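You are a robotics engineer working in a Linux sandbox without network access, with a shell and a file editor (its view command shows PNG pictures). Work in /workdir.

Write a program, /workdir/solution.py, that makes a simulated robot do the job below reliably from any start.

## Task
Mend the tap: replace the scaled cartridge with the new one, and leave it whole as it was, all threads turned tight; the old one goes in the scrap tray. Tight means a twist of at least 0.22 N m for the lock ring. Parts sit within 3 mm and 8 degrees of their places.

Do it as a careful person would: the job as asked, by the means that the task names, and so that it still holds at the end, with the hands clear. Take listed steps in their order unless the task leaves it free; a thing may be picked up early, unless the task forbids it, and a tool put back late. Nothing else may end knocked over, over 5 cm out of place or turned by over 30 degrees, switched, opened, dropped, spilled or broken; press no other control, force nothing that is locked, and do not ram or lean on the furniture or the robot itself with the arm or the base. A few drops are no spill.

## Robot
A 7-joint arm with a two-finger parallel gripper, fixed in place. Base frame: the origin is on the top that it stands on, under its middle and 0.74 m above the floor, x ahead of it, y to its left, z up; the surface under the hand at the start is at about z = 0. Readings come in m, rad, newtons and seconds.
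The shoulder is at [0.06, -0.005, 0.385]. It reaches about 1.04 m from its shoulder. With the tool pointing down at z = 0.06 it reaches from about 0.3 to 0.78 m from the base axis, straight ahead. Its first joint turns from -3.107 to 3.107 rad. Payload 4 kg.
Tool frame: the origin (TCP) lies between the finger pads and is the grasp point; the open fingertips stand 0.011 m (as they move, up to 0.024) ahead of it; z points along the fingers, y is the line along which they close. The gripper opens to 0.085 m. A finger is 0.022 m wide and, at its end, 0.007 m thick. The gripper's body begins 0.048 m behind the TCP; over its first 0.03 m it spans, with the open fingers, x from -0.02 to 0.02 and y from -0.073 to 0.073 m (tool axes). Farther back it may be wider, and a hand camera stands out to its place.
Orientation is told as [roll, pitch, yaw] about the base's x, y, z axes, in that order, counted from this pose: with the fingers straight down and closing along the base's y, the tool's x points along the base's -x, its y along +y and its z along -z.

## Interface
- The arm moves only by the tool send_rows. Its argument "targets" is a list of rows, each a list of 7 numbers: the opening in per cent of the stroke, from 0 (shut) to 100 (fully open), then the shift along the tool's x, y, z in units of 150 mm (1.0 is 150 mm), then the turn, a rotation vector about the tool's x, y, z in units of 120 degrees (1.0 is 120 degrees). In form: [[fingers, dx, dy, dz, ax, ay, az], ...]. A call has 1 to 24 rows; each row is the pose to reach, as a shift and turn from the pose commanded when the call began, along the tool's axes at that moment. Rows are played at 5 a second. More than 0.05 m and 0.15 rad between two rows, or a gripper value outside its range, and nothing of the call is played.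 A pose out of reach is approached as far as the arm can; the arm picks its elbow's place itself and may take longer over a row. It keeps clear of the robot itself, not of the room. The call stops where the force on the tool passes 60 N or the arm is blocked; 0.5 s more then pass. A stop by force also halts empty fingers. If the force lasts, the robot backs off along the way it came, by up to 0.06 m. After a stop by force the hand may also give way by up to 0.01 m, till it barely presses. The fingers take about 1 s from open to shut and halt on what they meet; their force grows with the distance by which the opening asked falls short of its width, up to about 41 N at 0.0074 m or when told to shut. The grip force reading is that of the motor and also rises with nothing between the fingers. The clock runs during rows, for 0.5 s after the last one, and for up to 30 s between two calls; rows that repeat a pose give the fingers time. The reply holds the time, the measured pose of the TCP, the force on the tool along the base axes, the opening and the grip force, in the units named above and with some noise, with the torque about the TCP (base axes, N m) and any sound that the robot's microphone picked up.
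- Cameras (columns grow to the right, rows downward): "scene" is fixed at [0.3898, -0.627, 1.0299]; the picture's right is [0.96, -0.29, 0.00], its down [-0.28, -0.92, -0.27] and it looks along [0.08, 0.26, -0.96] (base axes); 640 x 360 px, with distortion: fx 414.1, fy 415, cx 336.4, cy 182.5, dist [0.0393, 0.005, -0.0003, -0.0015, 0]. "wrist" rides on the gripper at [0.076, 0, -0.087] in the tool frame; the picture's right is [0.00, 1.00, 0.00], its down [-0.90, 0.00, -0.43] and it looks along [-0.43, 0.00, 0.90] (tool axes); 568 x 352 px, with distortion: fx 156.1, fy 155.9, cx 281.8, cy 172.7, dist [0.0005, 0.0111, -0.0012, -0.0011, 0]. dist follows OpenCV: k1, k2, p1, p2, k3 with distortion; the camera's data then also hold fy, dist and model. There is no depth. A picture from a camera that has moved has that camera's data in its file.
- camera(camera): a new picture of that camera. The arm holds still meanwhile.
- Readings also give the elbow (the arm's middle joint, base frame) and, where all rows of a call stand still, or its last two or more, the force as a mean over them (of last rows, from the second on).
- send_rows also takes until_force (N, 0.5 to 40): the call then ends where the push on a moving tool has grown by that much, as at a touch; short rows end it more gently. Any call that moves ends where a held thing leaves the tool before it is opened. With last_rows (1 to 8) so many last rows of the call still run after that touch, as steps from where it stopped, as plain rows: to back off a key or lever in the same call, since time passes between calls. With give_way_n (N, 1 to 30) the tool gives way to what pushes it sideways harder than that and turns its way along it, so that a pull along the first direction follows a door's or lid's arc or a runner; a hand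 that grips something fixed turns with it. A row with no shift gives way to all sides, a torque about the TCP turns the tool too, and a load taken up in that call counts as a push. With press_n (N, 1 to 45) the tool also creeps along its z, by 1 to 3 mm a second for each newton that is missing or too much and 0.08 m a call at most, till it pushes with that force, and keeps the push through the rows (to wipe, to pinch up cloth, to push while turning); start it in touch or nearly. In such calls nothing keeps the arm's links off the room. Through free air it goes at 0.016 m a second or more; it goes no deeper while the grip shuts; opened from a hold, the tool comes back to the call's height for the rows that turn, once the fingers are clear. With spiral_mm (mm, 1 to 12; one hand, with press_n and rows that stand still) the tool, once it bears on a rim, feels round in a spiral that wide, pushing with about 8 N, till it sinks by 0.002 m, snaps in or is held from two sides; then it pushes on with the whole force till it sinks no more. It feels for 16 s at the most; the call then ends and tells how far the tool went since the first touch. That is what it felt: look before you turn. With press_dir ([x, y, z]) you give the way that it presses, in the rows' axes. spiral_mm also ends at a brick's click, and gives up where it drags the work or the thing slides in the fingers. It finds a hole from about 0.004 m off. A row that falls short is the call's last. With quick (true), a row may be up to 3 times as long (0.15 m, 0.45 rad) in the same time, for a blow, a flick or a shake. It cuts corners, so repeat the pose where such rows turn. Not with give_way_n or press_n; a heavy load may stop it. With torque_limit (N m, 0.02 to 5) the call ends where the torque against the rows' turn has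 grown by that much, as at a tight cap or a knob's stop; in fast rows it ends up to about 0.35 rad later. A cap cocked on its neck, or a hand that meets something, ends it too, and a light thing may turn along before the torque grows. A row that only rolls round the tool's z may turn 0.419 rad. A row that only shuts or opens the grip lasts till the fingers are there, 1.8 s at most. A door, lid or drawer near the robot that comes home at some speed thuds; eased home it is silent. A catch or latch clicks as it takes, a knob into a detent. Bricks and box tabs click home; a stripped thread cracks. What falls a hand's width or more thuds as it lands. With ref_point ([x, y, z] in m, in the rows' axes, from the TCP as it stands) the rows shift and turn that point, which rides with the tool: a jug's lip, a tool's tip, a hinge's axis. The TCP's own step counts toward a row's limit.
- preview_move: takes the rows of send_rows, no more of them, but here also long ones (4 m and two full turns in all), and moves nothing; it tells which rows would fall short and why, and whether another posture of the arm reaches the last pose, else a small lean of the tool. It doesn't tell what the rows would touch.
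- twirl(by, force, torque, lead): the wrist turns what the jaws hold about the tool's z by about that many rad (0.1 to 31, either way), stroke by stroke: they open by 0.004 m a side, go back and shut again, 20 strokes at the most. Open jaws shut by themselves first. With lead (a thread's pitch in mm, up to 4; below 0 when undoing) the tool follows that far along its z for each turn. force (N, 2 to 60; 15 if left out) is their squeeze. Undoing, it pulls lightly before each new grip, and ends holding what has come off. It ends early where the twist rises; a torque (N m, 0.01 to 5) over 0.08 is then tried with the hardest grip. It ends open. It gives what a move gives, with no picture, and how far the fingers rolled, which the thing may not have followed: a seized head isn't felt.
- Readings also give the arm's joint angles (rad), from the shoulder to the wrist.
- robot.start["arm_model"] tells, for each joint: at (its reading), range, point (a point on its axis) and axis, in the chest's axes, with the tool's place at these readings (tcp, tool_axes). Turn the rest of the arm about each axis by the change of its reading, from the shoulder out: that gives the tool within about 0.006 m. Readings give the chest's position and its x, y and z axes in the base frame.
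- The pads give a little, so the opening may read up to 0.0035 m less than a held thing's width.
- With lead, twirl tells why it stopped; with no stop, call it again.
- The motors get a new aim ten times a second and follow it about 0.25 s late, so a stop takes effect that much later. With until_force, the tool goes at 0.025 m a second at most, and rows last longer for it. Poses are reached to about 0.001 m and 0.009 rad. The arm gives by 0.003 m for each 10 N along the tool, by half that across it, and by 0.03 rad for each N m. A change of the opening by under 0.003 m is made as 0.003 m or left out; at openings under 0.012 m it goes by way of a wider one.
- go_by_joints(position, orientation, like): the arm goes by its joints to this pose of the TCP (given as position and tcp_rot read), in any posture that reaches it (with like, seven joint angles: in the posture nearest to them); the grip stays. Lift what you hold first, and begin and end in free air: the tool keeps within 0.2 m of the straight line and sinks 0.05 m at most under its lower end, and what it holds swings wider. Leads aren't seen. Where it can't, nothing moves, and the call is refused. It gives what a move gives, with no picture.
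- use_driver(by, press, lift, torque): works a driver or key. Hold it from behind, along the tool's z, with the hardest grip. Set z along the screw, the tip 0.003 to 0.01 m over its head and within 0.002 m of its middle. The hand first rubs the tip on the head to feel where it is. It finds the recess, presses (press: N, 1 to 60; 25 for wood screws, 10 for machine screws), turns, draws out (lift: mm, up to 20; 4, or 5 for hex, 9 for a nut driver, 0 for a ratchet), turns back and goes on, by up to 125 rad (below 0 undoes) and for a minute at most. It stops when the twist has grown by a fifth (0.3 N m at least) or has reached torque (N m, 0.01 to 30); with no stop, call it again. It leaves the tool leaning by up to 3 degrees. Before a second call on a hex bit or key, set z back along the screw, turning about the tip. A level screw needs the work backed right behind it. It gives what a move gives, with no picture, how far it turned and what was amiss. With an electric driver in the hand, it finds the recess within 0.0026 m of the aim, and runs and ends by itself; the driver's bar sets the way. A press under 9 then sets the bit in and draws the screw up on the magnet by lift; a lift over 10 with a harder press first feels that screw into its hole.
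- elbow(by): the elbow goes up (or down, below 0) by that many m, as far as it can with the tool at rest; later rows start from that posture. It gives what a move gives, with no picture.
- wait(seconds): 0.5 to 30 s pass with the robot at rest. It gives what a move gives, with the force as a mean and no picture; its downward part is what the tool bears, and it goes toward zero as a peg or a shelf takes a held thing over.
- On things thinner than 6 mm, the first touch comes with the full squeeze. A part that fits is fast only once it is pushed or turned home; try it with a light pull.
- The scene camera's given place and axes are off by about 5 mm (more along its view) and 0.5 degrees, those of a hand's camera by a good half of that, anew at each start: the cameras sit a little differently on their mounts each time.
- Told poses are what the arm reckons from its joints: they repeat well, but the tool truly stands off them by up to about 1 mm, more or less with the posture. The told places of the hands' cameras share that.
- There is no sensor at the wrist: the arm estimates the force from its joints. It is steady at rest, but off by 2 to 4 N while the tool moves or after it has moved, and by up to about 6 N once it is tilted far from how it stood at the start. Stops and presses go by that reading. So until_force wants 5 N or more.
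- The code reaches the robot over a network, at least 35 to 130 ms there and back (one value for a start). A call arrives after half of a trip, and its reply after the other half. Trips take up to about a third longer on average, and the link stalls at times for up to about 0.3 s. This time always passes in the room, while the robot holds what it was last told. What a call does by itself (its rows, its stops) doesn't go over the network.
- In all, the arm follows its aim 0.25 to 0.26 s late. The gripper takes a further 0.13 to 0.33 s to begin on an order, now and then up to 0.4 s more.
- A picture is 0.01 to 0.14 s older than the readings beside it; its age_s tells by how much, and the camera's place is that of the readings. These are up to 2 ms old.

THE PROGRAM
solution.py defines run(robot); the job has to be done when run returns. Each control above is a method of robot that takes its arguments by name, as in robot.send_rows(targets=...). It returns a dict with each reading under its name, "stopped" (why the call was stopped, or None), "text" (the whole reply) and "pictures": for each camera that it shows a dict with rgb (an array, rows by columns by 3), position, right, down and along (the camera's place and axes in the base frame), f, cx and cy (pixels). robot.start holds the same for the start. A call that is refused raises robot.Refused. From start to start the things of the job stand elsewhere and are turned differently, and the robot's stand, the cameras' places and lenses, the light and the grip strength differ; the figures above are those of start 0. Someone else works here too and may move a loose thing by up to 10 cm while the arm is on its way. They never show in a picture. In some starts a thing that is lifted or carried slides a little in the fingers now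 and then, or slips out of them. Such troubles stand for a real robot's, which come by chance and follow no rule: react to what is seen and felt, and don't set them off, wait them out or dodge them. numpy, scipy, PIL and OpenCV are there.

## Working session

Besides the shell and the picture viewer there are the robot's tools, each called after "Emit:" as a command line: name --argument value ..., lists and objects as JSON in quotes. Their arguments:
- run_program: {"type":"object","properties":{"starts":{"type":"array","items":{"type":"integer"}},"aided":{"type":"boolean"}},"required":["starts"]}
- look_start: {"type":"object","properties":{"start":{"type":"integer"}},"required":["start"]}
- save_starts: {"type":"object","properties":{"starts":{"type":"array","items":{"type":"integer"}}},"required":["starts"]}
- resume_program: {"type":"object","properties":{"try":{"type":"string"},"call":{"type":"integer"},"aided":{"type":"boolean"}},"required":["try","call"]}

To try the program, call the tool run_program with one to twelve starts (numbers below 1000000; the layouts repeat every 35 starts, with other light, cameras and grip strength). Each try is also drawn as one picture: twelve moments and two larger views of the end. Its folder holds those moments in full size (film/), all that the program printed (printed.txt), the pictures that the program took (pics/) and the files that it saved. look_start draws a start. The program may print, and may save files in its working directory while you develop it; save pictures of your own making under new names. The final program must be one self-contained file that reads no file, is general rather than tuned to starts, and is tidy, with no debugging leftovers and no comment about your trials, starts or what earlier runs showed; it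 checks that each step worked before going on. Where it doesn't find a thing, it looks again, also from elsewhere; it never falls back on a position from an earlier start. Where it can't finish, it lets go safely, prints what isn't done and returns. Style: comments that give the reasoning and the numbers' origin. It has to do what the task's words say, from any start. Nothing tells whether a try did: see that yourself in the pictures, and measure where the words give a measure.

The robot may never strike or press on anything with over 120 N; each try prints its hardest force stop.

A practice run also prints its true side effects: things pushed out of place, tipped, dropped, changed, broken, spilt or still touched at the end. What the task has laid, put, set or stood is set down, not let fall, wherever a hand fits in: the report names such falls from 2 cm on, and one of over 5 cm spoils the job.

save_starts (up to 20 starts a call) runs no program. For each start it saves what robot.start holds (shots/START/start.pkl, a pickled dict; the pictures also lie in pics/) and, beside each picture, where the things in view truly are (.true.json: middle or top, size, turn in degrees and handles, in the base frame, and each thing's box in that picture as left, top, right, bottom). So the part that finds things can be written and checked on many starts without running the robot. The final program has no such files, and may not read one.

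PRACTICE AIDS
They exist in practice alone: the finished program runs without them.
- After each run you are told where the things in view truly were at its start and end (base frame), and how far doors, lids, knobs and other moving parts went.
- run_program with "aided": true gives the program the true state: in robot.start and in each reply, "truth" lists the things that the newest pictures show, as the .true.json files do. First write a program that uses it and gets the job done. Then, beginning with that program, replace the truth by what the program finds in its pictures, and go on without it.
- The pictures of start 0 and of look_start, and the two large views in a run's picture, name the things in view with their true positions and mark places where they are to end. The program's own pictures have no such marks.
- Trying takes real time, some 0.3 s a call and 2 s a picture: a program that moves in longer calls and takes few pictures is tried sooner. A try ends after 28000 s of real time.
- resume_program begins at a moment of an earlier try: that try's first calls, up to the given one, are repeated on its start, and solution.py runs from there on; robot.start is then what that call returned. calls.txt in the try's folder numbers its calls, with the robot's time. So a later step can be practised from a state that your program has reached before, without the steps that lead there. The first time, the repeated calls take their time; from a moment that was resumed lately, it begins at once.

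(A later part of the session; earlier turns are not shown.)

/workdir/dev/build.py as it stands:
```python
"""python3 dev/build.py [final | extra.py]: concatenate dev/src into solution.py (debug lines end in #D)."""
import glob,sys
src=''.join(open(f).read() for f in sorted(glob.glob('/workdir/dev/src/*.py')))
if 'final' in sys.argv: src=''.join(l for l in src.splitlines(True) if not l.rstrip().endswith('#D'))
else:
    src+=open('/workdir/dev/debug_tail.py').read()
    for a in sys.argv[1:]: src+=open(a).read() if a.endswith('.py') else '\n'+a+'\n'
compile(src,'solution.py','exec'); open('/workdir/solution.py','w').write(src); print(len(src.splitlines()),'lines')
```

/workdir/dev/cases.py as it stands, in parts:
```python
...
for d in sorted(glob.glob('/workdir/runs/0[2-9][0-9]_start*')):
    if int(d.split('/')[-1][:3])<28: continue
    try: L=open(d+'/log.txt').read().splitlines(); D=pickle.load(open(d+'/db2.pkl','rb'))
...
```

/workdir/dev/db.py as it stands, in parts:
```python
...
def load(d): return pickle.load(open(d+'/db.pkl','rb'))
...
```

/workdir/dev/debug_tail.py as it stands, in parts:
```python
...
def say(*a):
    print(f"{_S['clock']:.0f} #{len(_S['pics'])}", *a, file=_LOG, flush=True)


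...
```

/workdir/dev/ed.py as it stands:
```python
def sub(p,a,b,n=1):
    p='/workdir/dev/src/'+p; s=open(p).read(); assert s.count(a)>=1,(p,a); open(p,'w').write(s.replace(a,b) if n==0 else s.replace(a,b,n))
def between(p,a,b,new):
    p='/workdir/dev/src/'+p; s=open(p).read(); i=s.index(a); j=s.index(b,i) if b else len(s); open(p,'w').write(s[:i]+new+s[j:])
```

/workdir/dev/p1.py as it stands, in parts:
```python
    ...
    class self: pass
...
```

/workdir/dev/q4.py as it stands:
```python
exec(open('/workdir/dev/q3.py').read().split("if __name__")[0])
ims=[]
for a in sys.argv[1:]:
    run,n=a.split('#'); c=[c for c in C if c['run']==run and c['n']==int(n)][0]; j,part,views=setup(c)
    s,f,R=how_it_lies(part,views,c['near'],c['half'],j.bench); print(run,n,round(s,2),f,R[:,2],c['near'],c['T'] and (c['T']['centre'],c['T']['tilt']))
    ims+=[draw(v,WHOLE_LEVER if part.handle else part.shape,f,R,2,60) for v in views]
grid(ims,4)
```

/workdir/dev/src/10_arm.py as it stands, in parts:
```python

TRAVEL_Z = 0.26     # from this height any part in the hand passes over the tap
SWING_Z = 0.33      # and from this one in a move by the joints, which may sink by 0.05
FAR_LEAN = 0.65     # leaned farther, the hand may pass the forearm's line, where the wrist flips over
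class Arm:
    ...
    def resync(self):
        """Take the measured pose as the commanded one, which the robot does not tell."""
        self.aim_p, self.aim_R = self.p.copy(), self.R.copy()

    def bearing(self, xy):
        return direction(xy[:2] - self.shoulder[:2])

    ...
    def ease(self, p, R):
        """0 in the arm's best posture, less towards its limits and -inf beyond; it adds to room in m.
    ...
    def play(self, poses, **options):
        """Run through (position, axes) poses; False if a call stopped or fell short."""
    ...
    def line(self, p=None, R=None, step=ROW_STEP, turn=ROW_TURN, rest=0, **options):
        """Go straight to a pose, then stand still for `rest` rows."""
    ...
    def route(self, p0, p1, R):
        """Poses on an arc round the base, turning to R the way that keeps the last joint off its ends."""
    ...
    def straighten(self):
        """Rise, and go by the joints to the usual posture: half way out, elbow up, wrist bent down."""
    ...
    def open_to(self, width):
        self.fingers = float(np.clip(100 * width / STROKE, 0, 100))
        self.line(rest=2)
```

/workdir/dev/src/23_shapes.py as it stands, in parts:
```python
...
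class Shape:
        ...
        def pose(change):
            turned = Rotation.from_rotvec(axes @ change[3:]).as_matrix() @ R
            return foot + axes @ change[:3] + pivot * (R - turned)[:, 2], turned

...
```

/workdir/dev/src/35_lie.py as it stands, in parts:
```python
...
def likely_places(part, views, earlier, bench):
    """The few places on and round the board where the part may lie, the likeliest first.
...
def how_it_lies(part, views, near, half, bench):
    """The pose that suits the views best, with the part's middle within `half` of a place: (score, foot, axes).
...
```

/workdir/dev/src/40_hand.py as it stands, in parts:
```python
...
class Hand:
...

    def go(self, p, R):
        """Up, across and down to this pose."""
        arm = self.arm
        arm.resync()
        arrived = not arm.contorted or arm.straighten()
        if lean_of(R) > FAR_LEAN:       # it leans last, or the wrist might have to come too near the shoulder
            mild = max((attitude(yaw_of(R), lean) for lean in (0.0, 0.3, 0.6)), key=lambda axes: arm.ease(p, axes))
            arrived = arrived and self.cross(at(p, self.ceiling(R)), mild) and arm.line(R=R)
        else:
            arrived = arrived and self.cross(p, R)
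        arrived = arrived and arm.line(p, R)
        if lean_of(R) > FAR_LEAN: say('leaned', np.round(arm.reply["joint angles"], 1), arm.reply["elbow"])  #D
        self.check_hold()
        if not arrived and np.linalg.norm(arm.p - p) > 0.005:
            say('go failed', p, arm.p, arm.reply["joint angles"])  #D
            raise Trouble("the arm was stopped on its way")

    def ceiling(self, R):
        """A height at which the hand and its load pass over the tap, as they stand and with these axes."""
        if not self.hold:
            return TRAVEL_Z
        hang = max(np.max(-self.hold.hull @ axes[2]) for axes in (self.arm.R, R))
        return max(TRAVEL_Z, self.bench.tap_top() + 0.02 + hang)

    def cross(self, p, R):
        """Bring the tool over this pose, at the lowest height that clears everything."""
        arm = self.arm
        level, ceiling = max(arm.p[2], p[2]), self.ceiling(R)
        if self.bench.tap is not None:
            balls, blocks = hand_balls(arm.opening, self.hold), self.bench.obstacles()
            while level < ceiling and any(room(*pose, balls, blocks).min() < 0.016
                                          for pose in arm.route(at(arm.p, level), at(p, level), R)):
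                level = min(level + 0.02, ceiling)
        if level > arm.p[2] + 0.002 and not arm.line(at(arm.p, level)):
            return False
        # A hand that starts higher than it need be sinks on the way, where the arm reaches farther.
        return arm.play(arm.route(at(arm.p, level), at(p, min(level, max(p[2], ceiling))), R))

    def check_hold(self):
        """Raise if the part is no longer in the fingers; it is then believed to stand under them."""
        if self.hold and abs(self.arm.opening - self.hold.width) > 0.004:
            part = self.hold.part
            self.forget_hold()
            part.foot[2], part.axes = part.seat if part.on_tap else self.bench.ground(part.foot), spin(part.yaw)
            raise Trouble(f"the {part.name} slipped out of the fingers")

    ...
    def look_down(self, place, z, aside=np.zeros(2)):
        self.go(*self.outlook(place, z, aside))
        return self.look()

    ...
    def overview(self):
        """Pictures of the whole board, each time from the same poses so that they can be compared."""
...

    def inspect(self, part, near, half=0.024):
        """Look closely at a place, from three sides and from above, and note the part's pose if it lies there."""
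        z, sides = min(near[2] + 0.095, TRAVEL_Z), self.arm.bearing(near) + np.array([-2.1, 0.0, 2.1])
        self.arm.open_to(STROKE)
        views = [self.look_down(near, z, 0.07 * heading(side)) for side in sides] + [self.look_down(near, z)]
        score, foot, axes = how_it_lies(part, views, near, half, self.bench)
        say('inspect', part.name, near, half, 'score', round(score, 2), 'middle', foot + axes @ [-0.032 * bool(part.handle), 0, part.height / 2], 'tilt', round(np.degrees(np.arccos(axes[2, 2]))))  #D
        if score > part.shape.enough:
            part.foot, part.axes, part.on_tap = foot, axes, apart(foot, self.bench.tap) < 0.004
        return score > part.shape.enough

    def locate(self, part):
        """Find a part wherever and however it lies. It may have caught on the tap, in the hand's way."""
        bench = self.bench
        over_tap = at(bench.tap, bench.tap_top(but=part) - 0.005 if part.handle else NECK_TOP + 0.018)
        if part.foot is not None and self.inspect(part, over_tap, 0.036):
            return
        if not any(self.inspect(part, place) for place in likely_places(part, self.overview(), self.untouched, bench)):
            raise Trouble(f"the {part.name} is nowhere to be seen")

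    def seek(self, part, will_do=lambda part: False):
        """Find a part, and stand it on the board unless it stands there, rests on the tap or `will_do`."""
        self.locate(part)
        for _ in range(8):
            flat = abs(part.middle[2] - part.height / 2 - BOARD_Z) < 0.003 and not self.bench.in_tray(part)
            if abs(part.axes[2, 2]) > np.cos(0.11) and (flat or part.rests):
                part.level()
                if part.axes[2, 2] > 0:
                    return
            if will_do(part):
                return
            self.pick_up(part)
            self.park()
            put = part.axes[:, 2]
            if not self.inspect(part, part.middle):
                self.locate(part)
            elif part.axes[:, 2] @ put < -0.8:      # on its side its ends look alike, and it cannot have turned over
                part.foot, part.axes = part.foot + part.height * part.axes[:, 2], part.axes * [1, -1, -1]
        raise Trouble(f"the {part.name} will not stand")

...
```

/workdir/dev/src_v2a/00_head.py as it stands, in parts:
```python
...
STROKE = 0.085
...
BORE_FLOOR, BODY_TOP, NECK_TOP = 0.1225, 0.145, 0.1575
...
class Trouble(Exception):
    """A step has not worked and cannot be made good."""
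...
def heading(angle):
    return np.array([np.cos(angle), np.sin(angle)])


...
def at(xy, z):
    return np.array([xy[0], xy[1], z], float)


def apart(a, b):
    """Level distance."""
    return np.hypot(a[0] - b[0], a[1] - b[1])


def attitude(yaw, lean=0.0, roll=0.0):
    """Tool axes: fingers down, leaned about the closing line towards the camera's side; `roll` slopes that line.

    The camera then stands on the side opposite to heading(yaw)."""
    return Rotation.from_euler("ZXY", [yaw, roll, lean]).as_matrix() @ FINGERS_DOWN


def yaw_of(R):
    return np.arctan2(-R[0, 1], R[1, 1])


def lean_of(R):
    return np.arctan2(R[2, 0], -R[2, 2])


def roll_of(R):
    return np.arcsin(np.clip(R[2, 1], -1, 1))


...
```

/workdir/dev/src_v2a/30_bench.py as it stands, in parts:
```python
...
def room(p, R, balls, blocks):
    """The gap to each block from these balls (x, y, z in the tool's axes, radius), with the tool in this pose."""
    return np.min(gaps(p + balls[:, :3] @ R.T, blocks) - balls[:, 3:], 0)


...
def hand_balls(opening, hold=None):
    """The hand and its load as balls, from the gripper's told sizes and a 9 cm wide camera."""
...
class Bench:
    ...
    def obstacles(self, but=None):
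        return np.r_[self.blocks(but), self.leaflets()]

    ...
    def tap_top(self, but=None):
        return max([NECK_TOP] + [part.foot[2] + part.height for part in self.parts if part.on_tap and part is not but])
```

Emit:
run_program --starts '[301,302,303,304,305,306,307,308,309,310]' --aided true

```text
start 301: the program ran to its end; ended at 1467 s after 849 calls; force stops 0; side effects: mixer worn on the floor; mixer worn was dropped, not set down; picture: runs/035_start301/film.png
truly, at the start (base frame, m): mixer tap middle [0.386, 0.295, 0.083], turned 89.0 degrees; cartridge middle [0.393, 0.467, 0.043], turned -60.0 degrees; dome shroud middle [0.387, 0.325, 0.158], turned 89.0 degrees; tap lever middle [0.386, 0.292, 0.188], turned 89.0 degrees; scrap tray top [0.356, 0.685, 0.013], turned 91.0 degrees; mixer tap leaflet middle [0.048, 0.473, 0.133], turned 93.0 degrees
truly, at the end (base frame, m): mixer tap middle [0.386, 0.295, 0.083], turned 89.0 degrees; cartridge middle [0.393, 0.467, 0.043], turned -60.0 degrees; lock ring middle [0.48, 0.506, 0.017], turned 127.0 degrees; dome shroud middle [0.331, 0.544, 0.022], turned 121.0 degrees; tap lever middle [0.381, 0.045, 0.024], turned 1.0 degrees; scaled cartridge middle [0.913, 0.158, -0.721], turned 105.0 degrees; scrap tray top [0.356, 0.685, 0.013], turned 91.0 degrees; mixer tap kit board middle [0.383, 0.366, 0.005], turned 91.0 degrees; mixer tap leaflet middle [0.048, 0.473, 0.133], turned 93.0 degrees
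put the scaled cartridge in the tray: the scaled cartridge slipped out of the fingers
put the scaled cartridge in the tray: the scaled cartridge slipped out of the fingers
put the scaled cartridge in the tray: the scaled cartridge is nowhere to be seen
put the scaled cartridge in the tray: the scaled cartridge is nowhere to be seen
put the scaled cartridge in the tray: the scaled cartridge is nowhere to be seen
put the scaled cartridge in the tray: the scaled cartridge is nowhere to be seen
put the scaled cartridge in the tray: the scaled cartridge is nowhere to be seen
put the scaled cartridge in the tray: the fingers missed the scaled cartridge
Not done: put the scaled cartridge in the tray; put the new cartridge in; screw the lock ring tight; snap the shroud on; snap the lever on.

start 302: the program ran to its end; ended at 757 s after 477 calls; force stops 0; side effects: mixer lever on the floor; picture: runs/035_start302/film.png
truly, at the start (base frame, m): mixer tap middle [0.015, -0.539, 0.083], turned -42.0 degrees; cartridge middle [0.139, -0.678, 0.043], turned 84.0 degrees; dome shroud middle [0.037, -0.559, 0.158], turned -42.0 degrees; tap lever middle [0.013, -0.537, 0.188], turned -42.0 degrees; scrap tray top [0.261, -0.7, 0.013], turned -53.0 degrees; mixer tap leaflet middle [0.362, -0.362, 0.133], turned -39.0 degrees
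truly, at the end (base frame, m): mixer tap middle [0.015, -0.539, 0.083], turned -42.0 degrees; cartridge middle [0.139, -0.678, 0.043], turned 84.0 degrees; dome shroud middle [0.037, -0.559, 0.158], turned -42.0 degrees; tap lever middle [-0.737, -0.567, -0.725], turned -8.0 degrees; scaled cartridge middle [0.036, -0.56, 0.157], turned -42.0 degrees; scrap tray top [0.261, -0.7, 0.013], turned -53.0 degrees; mixer tap kit board middle [0.061, -0.528, 0.005], turned -46.0 degrees
take the lever off: the lever slipped out of the fingers
take the lever off: the lever slipped out of the fingers
take the lever off: the lever is nowhere to be seen
take the lever off: the lever is nowhere to be seen
take the lever off: the lever is nowhere to be seen
take the lever off: the lever is nowhere to be seen
take the lever off: the lever is nowhere to be seen
take the lever off: the lever is nowhere to be seen
Not done: take the lever off; take the shroud off; take the lock ring off; put the scaled cartridge in the tray; put the new cartridge in; screw the lock ring tight; snap the shroud on; snap the lever on.

start 303: the program ran to its end; ended at 968 s after 628 calls; force stops 0; side effects: none; picture: runs/035_start303/film.png
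truly, at the start (base frame, m): mixer tap middle [0.626, -0.139, 0.083], turned 129.0 degrees; cartridge middle [0.688, 0.01, 0.043], turned -160.0 degrees; dome shroud middle [0.607, -0.116, 0.158], turned 129.0 degrees; tap lever middle [0.627, -0.141, 0.188], turned 129.0 degrees; scrap tray top [0.364, 0.129, 0.013], turned 136.0 degrees; scrap tray middle [0.364, 0.129, 0.023], turned 136.0 degrees
truly, at the end (base frame, m): mixer tap middle [0.626, -0.139, 0.083], turned 129.0 degrees; dome shroud middle [0.607, -0.116, 0.158], turned 129.0 degrees; tap lever middle [0.628, -0.141, 0.188], turned 130.0 degrees; scaled cartridge middle [0.365, 0.133, 0.047], turned -180.0 degrees; scrap tray top [0.364, 0.129, 0.013], turned 136.0 degrees; mixer tap kit board middle [0.608, -0.079, 0.005], turned 136.0 degrees; mixer tap leaflet middle [0.409, -0.305, 0.133], turned 139.0 degrees
take the lever off: the lever slipped out of the fingers
take the lever off: the lever slipped out of the fingers
The tap is mended, and the scaled cartridge stands in the tray.

start 304: the program ran to its end; ended at 815 s after 524 calls; force stops 0; side effects: none; picture: runs/035_start304/film.png
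truly, at the start (base frame, m): mixer tap middle [0.084, -0.55, 0.083], turned -53.0 degrees; cartridge middle [0.232, -0.661, 0.043], turned -76.0 degrees; dome shroud middle [0.102, -0.574, 0.158], turned -53.0 degrees; tap lever middle [0.083, -0.548, 0.188], turned -53.0 degrees; scrap tray top [0.202, -0.839, 0.013], turned 111.0 degrees
truly, at the end (base frame, m): mixer tap middle [0.084, -0.55, 0.083], turned -53.0 degrees; dome shroud middle [0.102, -0.574, 0.158], turned -58.0 degrees; tap lever middle [0.083, -0.548, 0.188], turned -53.0 degrees; scaled cartridge middle [0.2, -0.839, 0.047], turned -43.0 degrees; scrap tray top [0.202, -0.839, 0.013], turned 111.0 degrees; mixer tap kit board middle [0.071, -0.573, 0.005], turned -45.0 degrees; mixer tap leaflet middle [0.31, -0.42, 0.133], turned -45.0 degrees; scrap tray middle [0.202, -0.839, 0.023], turned 111.0 degrees
take the lock ring off: the lock ring slipped out of the fingers
put the scaled cartridge in the tray: the scaled cartridge slipped out of the fingers
The tap is mended, and the scaled cartridge stands in the tray.

start 305: the program ran to its end; ended at 966 s after 607 calls; force stops 0; side effects: none; picture: runs/035_start305/film.png
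truly, at the start (base frame, m): mixer tap middle [0.364, 0.352, 0.083], turned 74.0 degrees; cartridge middle [0.387, 0.536, 0.043], turned 16.0 degrees; dome shroud middle [0.373, 0.381, 0.158], turned 74.0 degrees; tap lever middle [0.363, 0.35, 0.188], turned 74.0 degrees; scrap tray top [0.356, 0.769, 0.013], turned 91.0 degrees; mixer tap kit board middle [0.379, 0.45, 0.005], turned 91.0 degrees
truly, at the end (base frame, m): mixer tap middle [0.364, 0.352, 0.083], turned 74.0 degrees; dome shroud middle [0.372, 0.381, 0.158], turned 74.0 degrees; tap lever middle [0.363, 0.35, 0.188], turned 73.0 degrees; scaled cartridge middle [0.36, 0.771, 0.047], turned 105.0 degrees; scrap tray top [0.356, 0.769, 0.013], turned 91.0 degrees; mixer tap kit board middle [0.379, 0.45, 0.005], turned 91.0 degrees; mixer tap leaflet middle [0.09, 0.4, 0.133], turned 95.0 degrees
take the lock ring off: the lock ring slipped out of the fingers
take the lock ring off: the lock ring slipped out of the fingers
The tap is mended, and the scaled cartridge stands in the tray.

start 306: the program ran to its end; ended at 1034 s after 668 calls; force stops 0; side effects: none; picture: runs/035_start306/film.png
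truly, at the start (base frame, m): mixer tap middle [0.311, 0.343, 0.083], turned 92.0 degrees; cartridge middle [0.258, 0.565, 0.043], turned 130.0 degrees; dome shroud middle [0.31, 0.373, 0.158], turned 92.0 degrees; tap lever middle [0.311, 0.341, 0.188], turned 92.0 degrees; scrap tray top [0.291, 0.737, 0.013], turned 90.0 degrees; mixer tap leaflet middle [-0.037, 0.539, 0.133], turned 83.0 degrees; mixer tap kit board middle [0.313, 0.417, 0.005], turned 90.0 degrees
truly, at the end (base frame, m): mixer tap middle [0.311, 0.343, 0.083], turned 92.0 degrees; dome shroud middle [0.31, 0.373, 0.158], turned 91.0 degrees; tap lever middle [0.31, 0.341, 0.188], turned 91.0 degrees; scaled cartridge middle [0.289, 0.737, 0.047], turned 105.0 degrees; scrap tray top [0.291, 0.737, 0.013], turned 90.0 degrees; mixer tap kit board middle [0.313, 0.417, 0.005], turned 90.0 degrees
take the lever off: the lever slipped out of the fingers
take the lever off: the lever slipped out of the fingers
The tap is mended, and the scaled cartridge stands in the tray.

start 307: the program ran to its end; ended at 891 s after 565 calls; force stops 0; side effects: mixer worn was dropped, not set down; picture: runs/035_start307/film.png
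truly, at the start (base frame, m): mixer tap middle [0.051, -0.494, 0.083], turned -52.0 degrees; cartridge middle [0.133, -0.658, 0.043], turned -43.0 degrees; dome shroud middle [0.07, -0.518, 0.158], turned -52.0 degrees; tap lever middle [0.05, -0.493, 0.188], turned -52.0 degrees; scrap tray top [0.201, -0.721, 0.013], turned -50.0 degrees; mixer tap leaflet middle [0.312, -0.294, 0.133], turned -29.0 degrees
truly, at the end (base frame, m): mixer tap middle [0.051, -0.494, 0.083], turned -52.0 degrees; dome shroud middle [0.07, -0.518, 0.158], turned -82.0 degrees; tap lever middle [0.049, -0.493, 0.188], turned -51.0 degrees; scaled cartridge middle [0.167, -0.732, 0.047], turned 45.0 degrees; scrap tray top [0.201, -0.721, 0.013], turned -50.0 degrees; mixer tap kit board middle [0.023, -0.483, 0.005], turned -43.0 degrees; scrap tray middle [0.201, -0.721, 0.023], turned -50.0 degrees; mixer tap leaflet middle [0.312, -0.294, 0.133], turned -29.0 degrees
put the scaled cartridge in the tray: the scaled cartridge slipped out of the fingers
snap the shroud on: the shroud slipped out of the fingers
The tap is mended, and the scaled cartridge stands in the tray.

start 308: the program ran to its end; ended at 857 s after 537 calls; force stops 0; side effects: none; picture: runs/035_start308/film.png
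truly, at the start (base frame, m): mixer tap middle [0.522, 0.364, 0.083], turned 162.0 degrees; cartridge middle [0.281, 0.483, 0.043], turned 23.0 degrees; dome shroud middle [0.494, 0.374, 0.158], turned 162.0 degrees; tap lever middle [0.524, 0.364, 0.188], turned 162.0 degrees; scrap tray top [0.19, 0.345, 0.013], turned 179.0 degrees; mixer tap leaflet middle [0.49, 0.037, 0.133], turned -177.0 degrees; mixer tap kit board middle [0.51, 0.361, 0.005], turned 179.0 degrees
truly, at the end (base frame, m): mixer tap middle [0.522, 0.364, 0.083], turned 162.0 degrees; dome shroud middle [0.494, 0.374, 0.158], turned 162.0 degrees; tap lever middle [0.524, 0.363, 0.188], turned 161.0 degrees; scaled cartridge middle [0.185, 0.343, 0.047], turned -163.0 degrees; scrap tray top [0.19, 0.345, 0.013], turned 179.0 degrees; mixer tap kit board middle [0.51, 0.361, 0.005], turned 179.0 degrees; mixer tap leaflet middle [0.49, 0.037, 0.133], turned -177.0 degrees; scrap tray middle [0.19, 0.345, 0.023], turned 179.0 degrees
put the scaled cartridge in the tray: the scaled cartridge slipped out of the fingers
put the scaled cartridge in the tray: the scaled cartridge slipped out of the fingers
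The tap is mended, and the scaled cartridge stands in the tray.

start 309: the program ran to its end; ended at 1071 s after 648 calls; force stops 0; side effects: none; picture: runs/035_start309/film.png
truly, at the start (base frame, m): mixer tap middle [0.321, 0.366, 0.083], turned 81.0 degrees; cartridge middle [0.312, 0.608, 0.043], turned -34.0 degrees; dome shroud middle [0.326, 0.396, 0.158], turned 81.0 degrees; tap lever middle [0.32, 0.364, 0.188], turned 81.0 degrees; scrap tray top [0.29, 0.726, 0.013], turned 90.0 degrees; mixer tap kit board middle [0.311, 0.406, 0.005], turned 90.0 degrees
truly, at the end (base frame, m): mixer tap middle [0.321, 0.367, 0.083], turned 81.0 degrees; dome shroud middle [0.326, 0.396, 0.158], turned 74.0 degrees; tap lever middle [0.319, 0.365, 0.188], turned 77.0 degrees; scaled cartridge middle [0.286, 0.726, 0.047], turned 105.0 degrees; scrap tray top [0.291, 0.726, 0.013], turned 90.0 degrees; mixer tap kit board middle [0.311, 0.406, 0.005], turned 90.0 degrees; mixer tap leaflet middle [0.009, 0.59, 0.133], turned 86.0 degrees
take the lever off: the lever slipped out of the fingers
take the shroud off: the shroud slipped out of the fingers
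take the lock ring off: the lock ring slipped out of the fingers
The tap is mended, and the scaled cartridge stands in the tray.

start 310: the program ran to its end; ended at 967 s after 651 calls; force stops 0; side effects: none; picture: runs/035_start310/film.png
truly, at the start (base frame, m): mixer tap middle [-0.001, -0.514, 0.083], turned -39.0 degrees; cartridge middle [0.069, -0.729, 0.043], turned 102.0 degrees; dome shroud middle [0.022, -0.533, 0.158], turned -39.0 degrees; tap lever middle [-0.003, -0.513, 0.188], turned -39.0 degrees; scrap tray top [0.175, -0.67, 0.013], turned -63.0 degrees; mixer tap leaflet middle [0.28, -0.368, 0.133], turned -46.0 degrees; mixer tap kit board middle [-0.016, -0.523, 0.005], turned -45.0 degrees
truly, at the end (base frame, m): mixer tap middle [-0.001, -0.514, 0.083], turned -39.0 degrees; dome shroud middle [0.022, -0.533, 0.158], turned -34.0 degrees; tap lever middle [-0.003, -0.513, 0.188], turned -38.0 degrees; scaled cartridge middle [0.173, -0.669, 0.047], turned -15.0 degrees; scrap tray top [0.175, -0.67, 0.013], turned -63.0 degrees; mixer tap kit board middle [-0.016, -0.523, 0.005], turned -45.0 degrees; scrap tray middle [0.175, -0.67, 0.023], turned -63.0 degrees; mixer tap leaflet middle [0.28, -0.368, 0.133], turned -46.0 degrees
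take the lock ring off: the lock ring slipped out of the fingers
take the lock ring off: the lock ring slipped out of the fingers
snap the lever on: the lever slipped out of the fingers
The tap is mended, and the scaled cartridge stands in the tray.
```

```bash
cd /workdir && python3 dev/sum3.py runs/035_start301 | head -16;  python3 dev/sum3.py runs/035_start301 | tail -8; python3 dev/sum3.py runs/035_start302 | head -14; python3 dev/sum3.py runs/035_start30[3-9] runs/035_start310 | grep -v "e[0-9][0-9][0-9]$"
```

```text
== 301
332 #26 INJECT scaled cart 0.242 [0.392, 0.527, 0.258] 0.0
349 #30 insp scaled s0.0 t0 | true [0.448, 0.431, 0.027] t90 e220
398 #40 insp scaled s0.55 t90 | true [0.448, 0.431, 0.027] t90 e3
398 #40 pick_up scaled cart w0.012 l-0.26 r-0.0 wi-0.81 room 0.001
425 #40 park scaled cart [0.487 0.106 0.082] l1.2 wi2.13 room 0.044
427 #40 INJECT scaled cart 0.304 [0.512, 0.273, 0.258] 0.0
445 #44 insp scaled s0.0 t0 | true [0.913, 0.158, -0.721] t90 e1082
497 #54 insp scaled s0.19 t91 | true [0.913, 0.158, -0.721] t90 e934
525 #58 insp scaled s0.25 t101 | true [0.913, 0.158, -0.721] t90 e939
555 #62 insp scaled s0.23 t154 | true [0.913, 0.158, -0.721] t90 e983
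586 #66 insp scaled s0.23 t110 | true [0.913, 0.158, -0.721] t90 e937
609 #70 insp scaled s0.27 t152 | true [0.913, 0.158, -0.721] t90 e1044
609 #70 <the scaled cart is nowhere to be seen>
630 #74 insp scaled s0.0 t0 | true [0.913, 0.158, -0.721] t90 e1082
681 #84 insp scaled s0.22 t152 | true [0.913, 0.158, -0.721] t90 e985
1389 #198 insp scaled s0.21 t133 | true [0.913, 0.158, -0.721] t90 e924
1415 #202 insp scaled s0.0 t0 | true [0.913, 0.158, -0.721] t90 e1030
1415 #202 <the scaled cart is nowhere to be seen>
1440 #206 insp scaled s0.49 t8 | true [0.913, 0.158, -0.721] t90 e1034
1440 #206 pick_up scaled cart w0.012 l0.0 r0.0 wi0.87 room 0.014
1463 #206 <the fingers missed the scaled cart>
1463 #206 <put the scaled cart in the tray; put the new cart in; screw the lock ring tight; snap the shroud on; snap the lever on.>
1466 #206 END cpu 365
== 302
112 #19 INJECT lever 0.307 [-0.119, -0.339, 0.250] 0.0
132 #23 insp lever s0.38 t83 | true [-0.214, -0.459, 0.024] t180 e238
186 #33 insp lever s0.77 t177 | true [-0.214, -0.459, 0.024] t180 e2
186 #33 pick_up lever w0.047 l-0.39 r0.0 wi-1.69 room 0.011
211 #33 park lever [-0.205 -0.283 0.037] l1.15 wi-2.41 room 0.079
211 #33 INJECT lever 0.113 [-0.199, -0.429, 0.260] 0.0
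231 #37 insp lever s0.41 t97 | true [-0.737, -0.567, -0.725] t180 e1123
281 #47 insp lever s0.34 t79 | true [-0.737, -0.567, -0.725] t180 e1104
302 #51 insp lever s0.37 t75 | true [-0.737, -0.567, -0.725] t180 e1136
302 #51 <the lever is nowhere to be seen>
326 #55 insp lever s0.37 t96 | true [-0.737, -0.567, -0.725] t180 e1175
378 #65 insp lever s0.38 t77 | true [-0.737, -0.567, -0.725] t180 e1043
400 #69 insp lever s0.35 t81 | true [-0.737, -0.567, -0.725] t180 e1103
== 303
121 #20 INJECT lever 0.201 [0.542, 0.045, 0.251] 0.0
192 #34 insp lever s0.53 t31 | true [0.593, -0.017, 0.049] t32 e2
192 #34 pick_up lever w0.047 l0.28 r0.0 wi-0.86 room 0.014
216 #34 park lever [0.496 0.063 0.038] l-0.26 wi-0.13 room 0.051
216 #34 INJECT lever 0.026 [0.528, 0.032, 0.103] 0.0
290 #48 insp lever s0.57 t1 | true [0.578, 0.025, 0.024] t0 e2
968 #85 END cpu 77
== 304
290 #25 INJECT lock ring 0.05 [0.102, -0.573, 0.228] 0.0
311 #29 insp lock s0.76 t3 | true [0.102, -0.574, 0.16] t0 e1
379 #32 INJECT scaled cart 0.019 [0.101, -0.564, 0.215] 0.0
400 #36 insp scaled s0.62 t1 | true [0.101, -0.575, 0.157] t0 e2
815 #66 END cpu 50
== 305
291 #25 INJECT lock ring 0.042 [0.371, 0.379, 0.228] 0.0
311 #29 insp lock s0.75 t7 | true [0.373, 0.381, 0.16] t0 e2
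311 #29 pick_up lock ring w0.048 l-0.01 r0.0 wi-0.08 room 0.012
337 #29 park lock ring [0.479 0.230 0.035] l-0.13 wi-0.49 room 0.036
337 #29 INJECT lock ring 0.116 [0.457, 0.271, 0.240] 0.0
408 #43 insp lock s0.73 t177 | true [0.469, 0.288, 0.017] t180 e1
408 #43 pick_up lock ring w0.048 l-0.39 r0.0 wi-0.62 room 0.013
431 #43 park lock ring [0.479 0.190 0.038] l1.15 wi1.15 room 0.004
472 #47 insp lock s0.67 t89 | true [0.485, 0.206, 0.033] t90 e2
472 #47 pick_up lock ring w0.048 l-0.38 r-0.0 wi1.1 room 0.018
498 #47 park lock ring [0.479 0.270 0.027] l1.18 wi1.79 room 0.015
535 #51 insp lock s0.8 t3 | true [0.471, 0.279, 0.017] t0 e2
966 #82 END cpu 76
== 306
108 #20 INJECT lever 0.177 [0.384, 0.213, 0.230] 0.0
182 #34 insp lever s0.63 t1 | true [0.377, 0.248, 0.072] t0 e1
182 #34 pick_up lever w0.047 l-0.38 r0.01 wi-1.46 room 0.007
209 #34 park lever [0.391 0.117 0.045] l-0.39 wi-0.33 room 0.051
209 #34 INJECT lever 0.029 [0.387, 0.235, 0.153] 0.0
285 #48 insp lever s0.29 t85 | true [0.372, 0.231, 0.072] t0 e17
317 #52 insp lever s0.65 t1 | true [0.372, 0.231, 0.072] t0 e1
317 #52 pick_up lever w0.047 l0.54 r0.02 wi1.7 room 0.007
344 #52 park lever [0.411 0.558 0.037] l0.52 wi-0.21 room 0.051
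370 #56 insp lever s0.68 t1 | true [0.386, 0.551, 0.024] t0 e1
1034 #92 END cpu 95
== 307
342 #26 INJECT scaled cart 0.278 [0.199, -0.716, 0.258] 0.0
411 #40 insp scaled s0.78 t0 | true [0.167, -0.732, 0.047] t0 e3
693 #59 INJECT shroud 0.064 [-0.229, -0.308, 0.130] 0.0
763 #73 insp shroud s0.69 t2 | true [-0.23, -0.307, 0.022] t0 e2
891 #85 END cpu 65
== 308
326 #26 INJECT scaled cart 0.02 [0.494, 0.374, 0.215] 0.0
345 #30 insp scaled s0.61 t1 | true [0.494, 0.375, 0.157] t0 e2
372 #30 INJECT scaled cart 0.035 [0.493, 0.374, 0.227] 0.0
391 #34 insp scaled s0.6 t1 | true [0.495, 0.375, 0.157] t0 e1
857 #64 END cpu 50
== 309
119 #19 INJECT lever 0.204 [0.386, 0.204, 0.231] 0.0
197 #33 insp lever s0.26 t107 | true [0.367, 0.243, 0.055] t60 e46
228 #37 insp lever s0.58 t60 | true [0.367, 0.243, 0.055] t60 e1
228 #37 pick_up lever w0.047 l0.23 r-0.33 wi0.21 room 0.008
258 #37 park lever [0.385 0.125 0.043] l-0.52 wi-0.37 room 0.056
291 #41 insp lever s0.63 t1 | true [0.354, 0.112, 0.024] t0 e1
322 #43 INJECT shroud 0.047 [0.325, 0.396, 0.221] 0.0
340 #47 insp shroud s0.62 t2 | true [0.326, 0.396, 0.16] t0 e1
521 #52 <the lock ring slipped>
593 #66 insp lock s0.83 t2 | true [0.27, 0.436, 0.065] t0 e1
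593 #66 pick_up lock ring w0.048 l-0.0 r0.04 wi0.76 room 0.008
618 #66 park lock ring [0.209 0.545 0.036] l0.0 wi-1.3 room 0.036
647 #70 insp lock s0.86 t1 | true [0.211, 0.545, 0.017] t0 e1
1071 #100 END cpu 109
== 310
274 #25 INJECT lock ring 0.019 [0.022, -0.533, 0.206] 0.012
293 #29 insp lock s0.74 t3 | true [0.022, -0.533, 0.16] t0 e1
328 #31 INJECT lock ring 0.03 [0.022, -0.533, 0.216] 0.0
348 #35 insp lock s0.75 t5 | true [0.022, -0.533, 0.16] t0 e1
834 #65 <the lever slipped>
895 #79 insp lever s0.57 t2 | true [-0.239, -0.468, 0.024] t0 e1
967 #85 END cpu 72
```

```bash
cd /workdir && sed -i 's/key=(w\[3\],tuple(np.round(x\[:2\],2)),T and round(T\[.tilt.\]\/10))/key=(w[3],tuple(np.round(x[:2],2)),T and round(T["tilt"]\/10),x[4]>.42)/; s/<28: continue/<32: continue/' dev/cases.py && python3 dev/cases.py; OMP_NUM_THREADS=1 python3 dev/q4.py 035_start301#206 035_start304#36 035_start308#30
```

```text
Counter({('new', 0): 39, ('scaled', 0): 36, ('shroud', 0): 34, ('lever', 0): 28, ('lock', 0): 16, ('shroud', 180): 10, ('lock', 180): 9, ('lock', 90): 6, ('scaled', 90): 5, ('lever', 90): 4, ('shroud', 90): 4, ('lever', 180): 3, ('lever', 45): 3, ('new', 90): 2})
035_start301 206 0.0 [0.387 0.324 0.175] [0. 0. 1.] [0.387 0.324 0.175] ([0.913, 0.158, -0.721], 90)
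035_start304 36 0.62 [ 0.104 -0.574  0.123] [-0.021 -0.002  1.   ] [ 0.102 -0.573  0.175] ([0.101, -0.575, 0.157], 0)
035_start308 30 0.61 [0.493 0.375 0.123] [ 0.003 -0.003  1.   ] [0.493 0.374 0.175] ([0.494, 0.375, 0.157], 0)
```

View /workdir/pics/z.png

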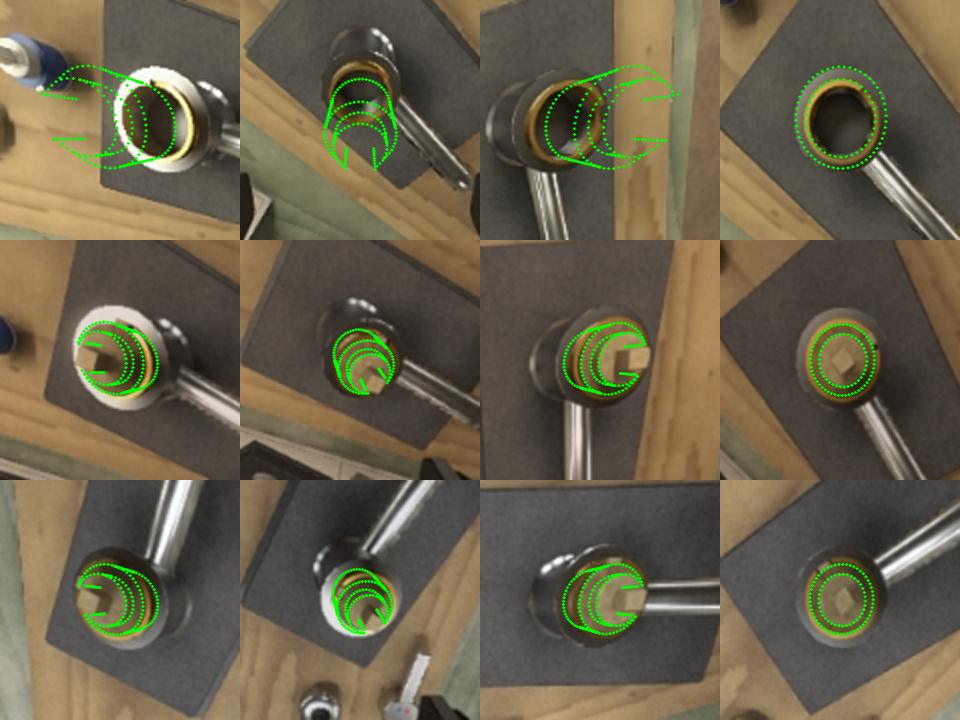

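```bash
cd /workdir && python3 - <<'E'
exec(open('/workdir/dev/ed.py').read())
between('40_hand.py','    def go(self, p, R):','    def check_hold(self):','''    def go(self, p, R):
        """Up, across and down to this pose."""
        arm = self.arm
        arm.resync()
        arrived = not arm.contorted or arm.straighten()
        if lean_of(R) > FAR_LEAN:       # it leans last, or the wrist might have to come too near the shoulder
            mild = max((attitude(yaw_of(R), lean) for lean in (0.0, 0.3, 0.6)), key=lambda axes: arm.ease(p, axes))
            leaning = [(p, attitude(yaw_of(R), lean, roll_of(R))) for lean in np.linspace(lean_of(mild), lean_of(R), 8)]
            over = at(p, max(self.heights(leaning, p[2] + 0.04)))
            arrived = arrived and self.cross(over, mild) and arm.line(over, R)
        else:
            arrived = arrived and self.cross(p, R)
        arrived = arrived and arm.line(p, R)
        if lean_of(R) > FAR_LEAN: say('leaned', np.round(arm.reply["joint angles"], 1), arm.reply["elbow"])  #D
        self.check_hold()
        if not arrived and np.linalg.norm(arm.p - p) > 0.005:
            say('go failed', p, arm.p, arm.reply["joint angles"])  #D
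            raise Trouble("the arm was stopped on its way")

    def heights(self, poses, least):
        """For each pose the lowest height from `least` on that leaves 16 mm round the hand and its load."""
        if self.bench.tap is None:
            return [max(least, TRAVEL_Z)] * len(poses)
        balls, blocks, found = hand_balls(self.arm.opening, self.hold), self.bench.obstacles(), []
        for p, R in poses:
            hang = np.max(-self.hold.hull @ R[2]) if self.hold else 0.0
            z, over_all = least, max(TRAVEL_Z, self.bench.tap_top() + 0.02 + hang)
            while z < over_all and room(at(p, z), R, balls, blocks).min() < 0.016:
                z = min(z + 0.02, over_all)
            found.append(z)
        return found

    def cross(self, p, R):
        """Bring the tool over this pose, sinking as soon as there is room, so that nothing could fall far."""
        arm = self.arm
        poses = arm.route(arm.p, at(p, arm.p[2]), R)
        heights = self.heights(poses, max(p[2], min(arm.p[2], CARRY_Z)))
        z = max(arm.p[2], *heights)
        if z > arm.p[2] + 0.002 and not arm.line(at(arm.p, z)):
            return False
        for i, (point, _) in enumerate(poses):
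            z = point[2] = max(z - 0.028, *heights[max(i - 1, 0):])
        return arm.play(poses)

''')
sub('10_arm.py','''TRAVEL_Z = 0.26     # from this height any part in the hand passes over the tap
''','''CARRY_Z = 0.14      # from this height a part in the hand passes over loose ones, wherever they were moved to
TRAVEL_Z = 0.26     # from this one over the tap
''')
between('40_hand.py','    def inspect(self, part','    def seek(self','''    def inspect(self, part, near, half=0.024, rival=0.0):
        """Look closely at a place, from three sides and from above; the part's score if it lies there, else 0.

        Its pose is noted, unless it scored better elsewhere."""
        z, sides = min(near[2] + 0.095, TRAVEL_Z), self.arm.bearing(near) + np.array([-2.1, 0.0, 2.1])
        self.arm.open_to(STROKE)
        views = [self.look_down(near, z, 0.07 * heading(side)) for side in sides] + [self.look_down(near, z)]
        score, foot, axes = how_it_lies(part, views, near, half, self.bench)
        say('inspect', part.name, near, half, 'score', round(score, 2), 'middle', foot + axes @ [-0.032 * bool(part.handle), 0, part.height / 2], 'tilt', round(np.degrees(np.arccos(axes[2, 2]))))  #D
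        if score < max(part.shape.enough, rival):
            return 0.0
        part.foot, part.axes, part.on_tap = foot, axes, apart(foot, self.bench.tap) < 0.004
        return score

    def locate(self, part):
        """Find a part wherever and however it lies. Other things can score up to 0.5, so it looks on after such."""
        bench, lost, best = self.bench, copy(part), 0.0

        def places():
            if part.foot is not None:       # it may have caught on the tap, in the hand's way
                yield at(bench.tap, bench.tap_top(but=part) - 0.005 if part.handle else NECK_TOP + 0.018), 0.036
            yield from ((place, 0.024) for place in likely_places(part, lost.foot, self.overview(), self.untouched, bench))

        for near, half in places():
            best = self.inspect(part, near, half, best) or best
            if best > 0.52:
                return
        if not best:
            raise Trouble(f"the {part.name} is nowhere to be seen")

''')
sub('40_hand.py','bench, lost, best = self.bench, copy(part), 0.0','bench, best = self.bench, 0.0')
sub('40_hand.py','likely_places(part, lost.foot, self.overview()','likely_places(part, self.overview()')
E
grep -n "ceiling" dev/src/*; python3 dev/build.py "DROPS=2" "RATE={'lev':.3,'shr':.5,'loc':.4,'sca':.4,'new':.4}" "SALT=6" "EARLY=.25"
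```

```text
2095 lines
```

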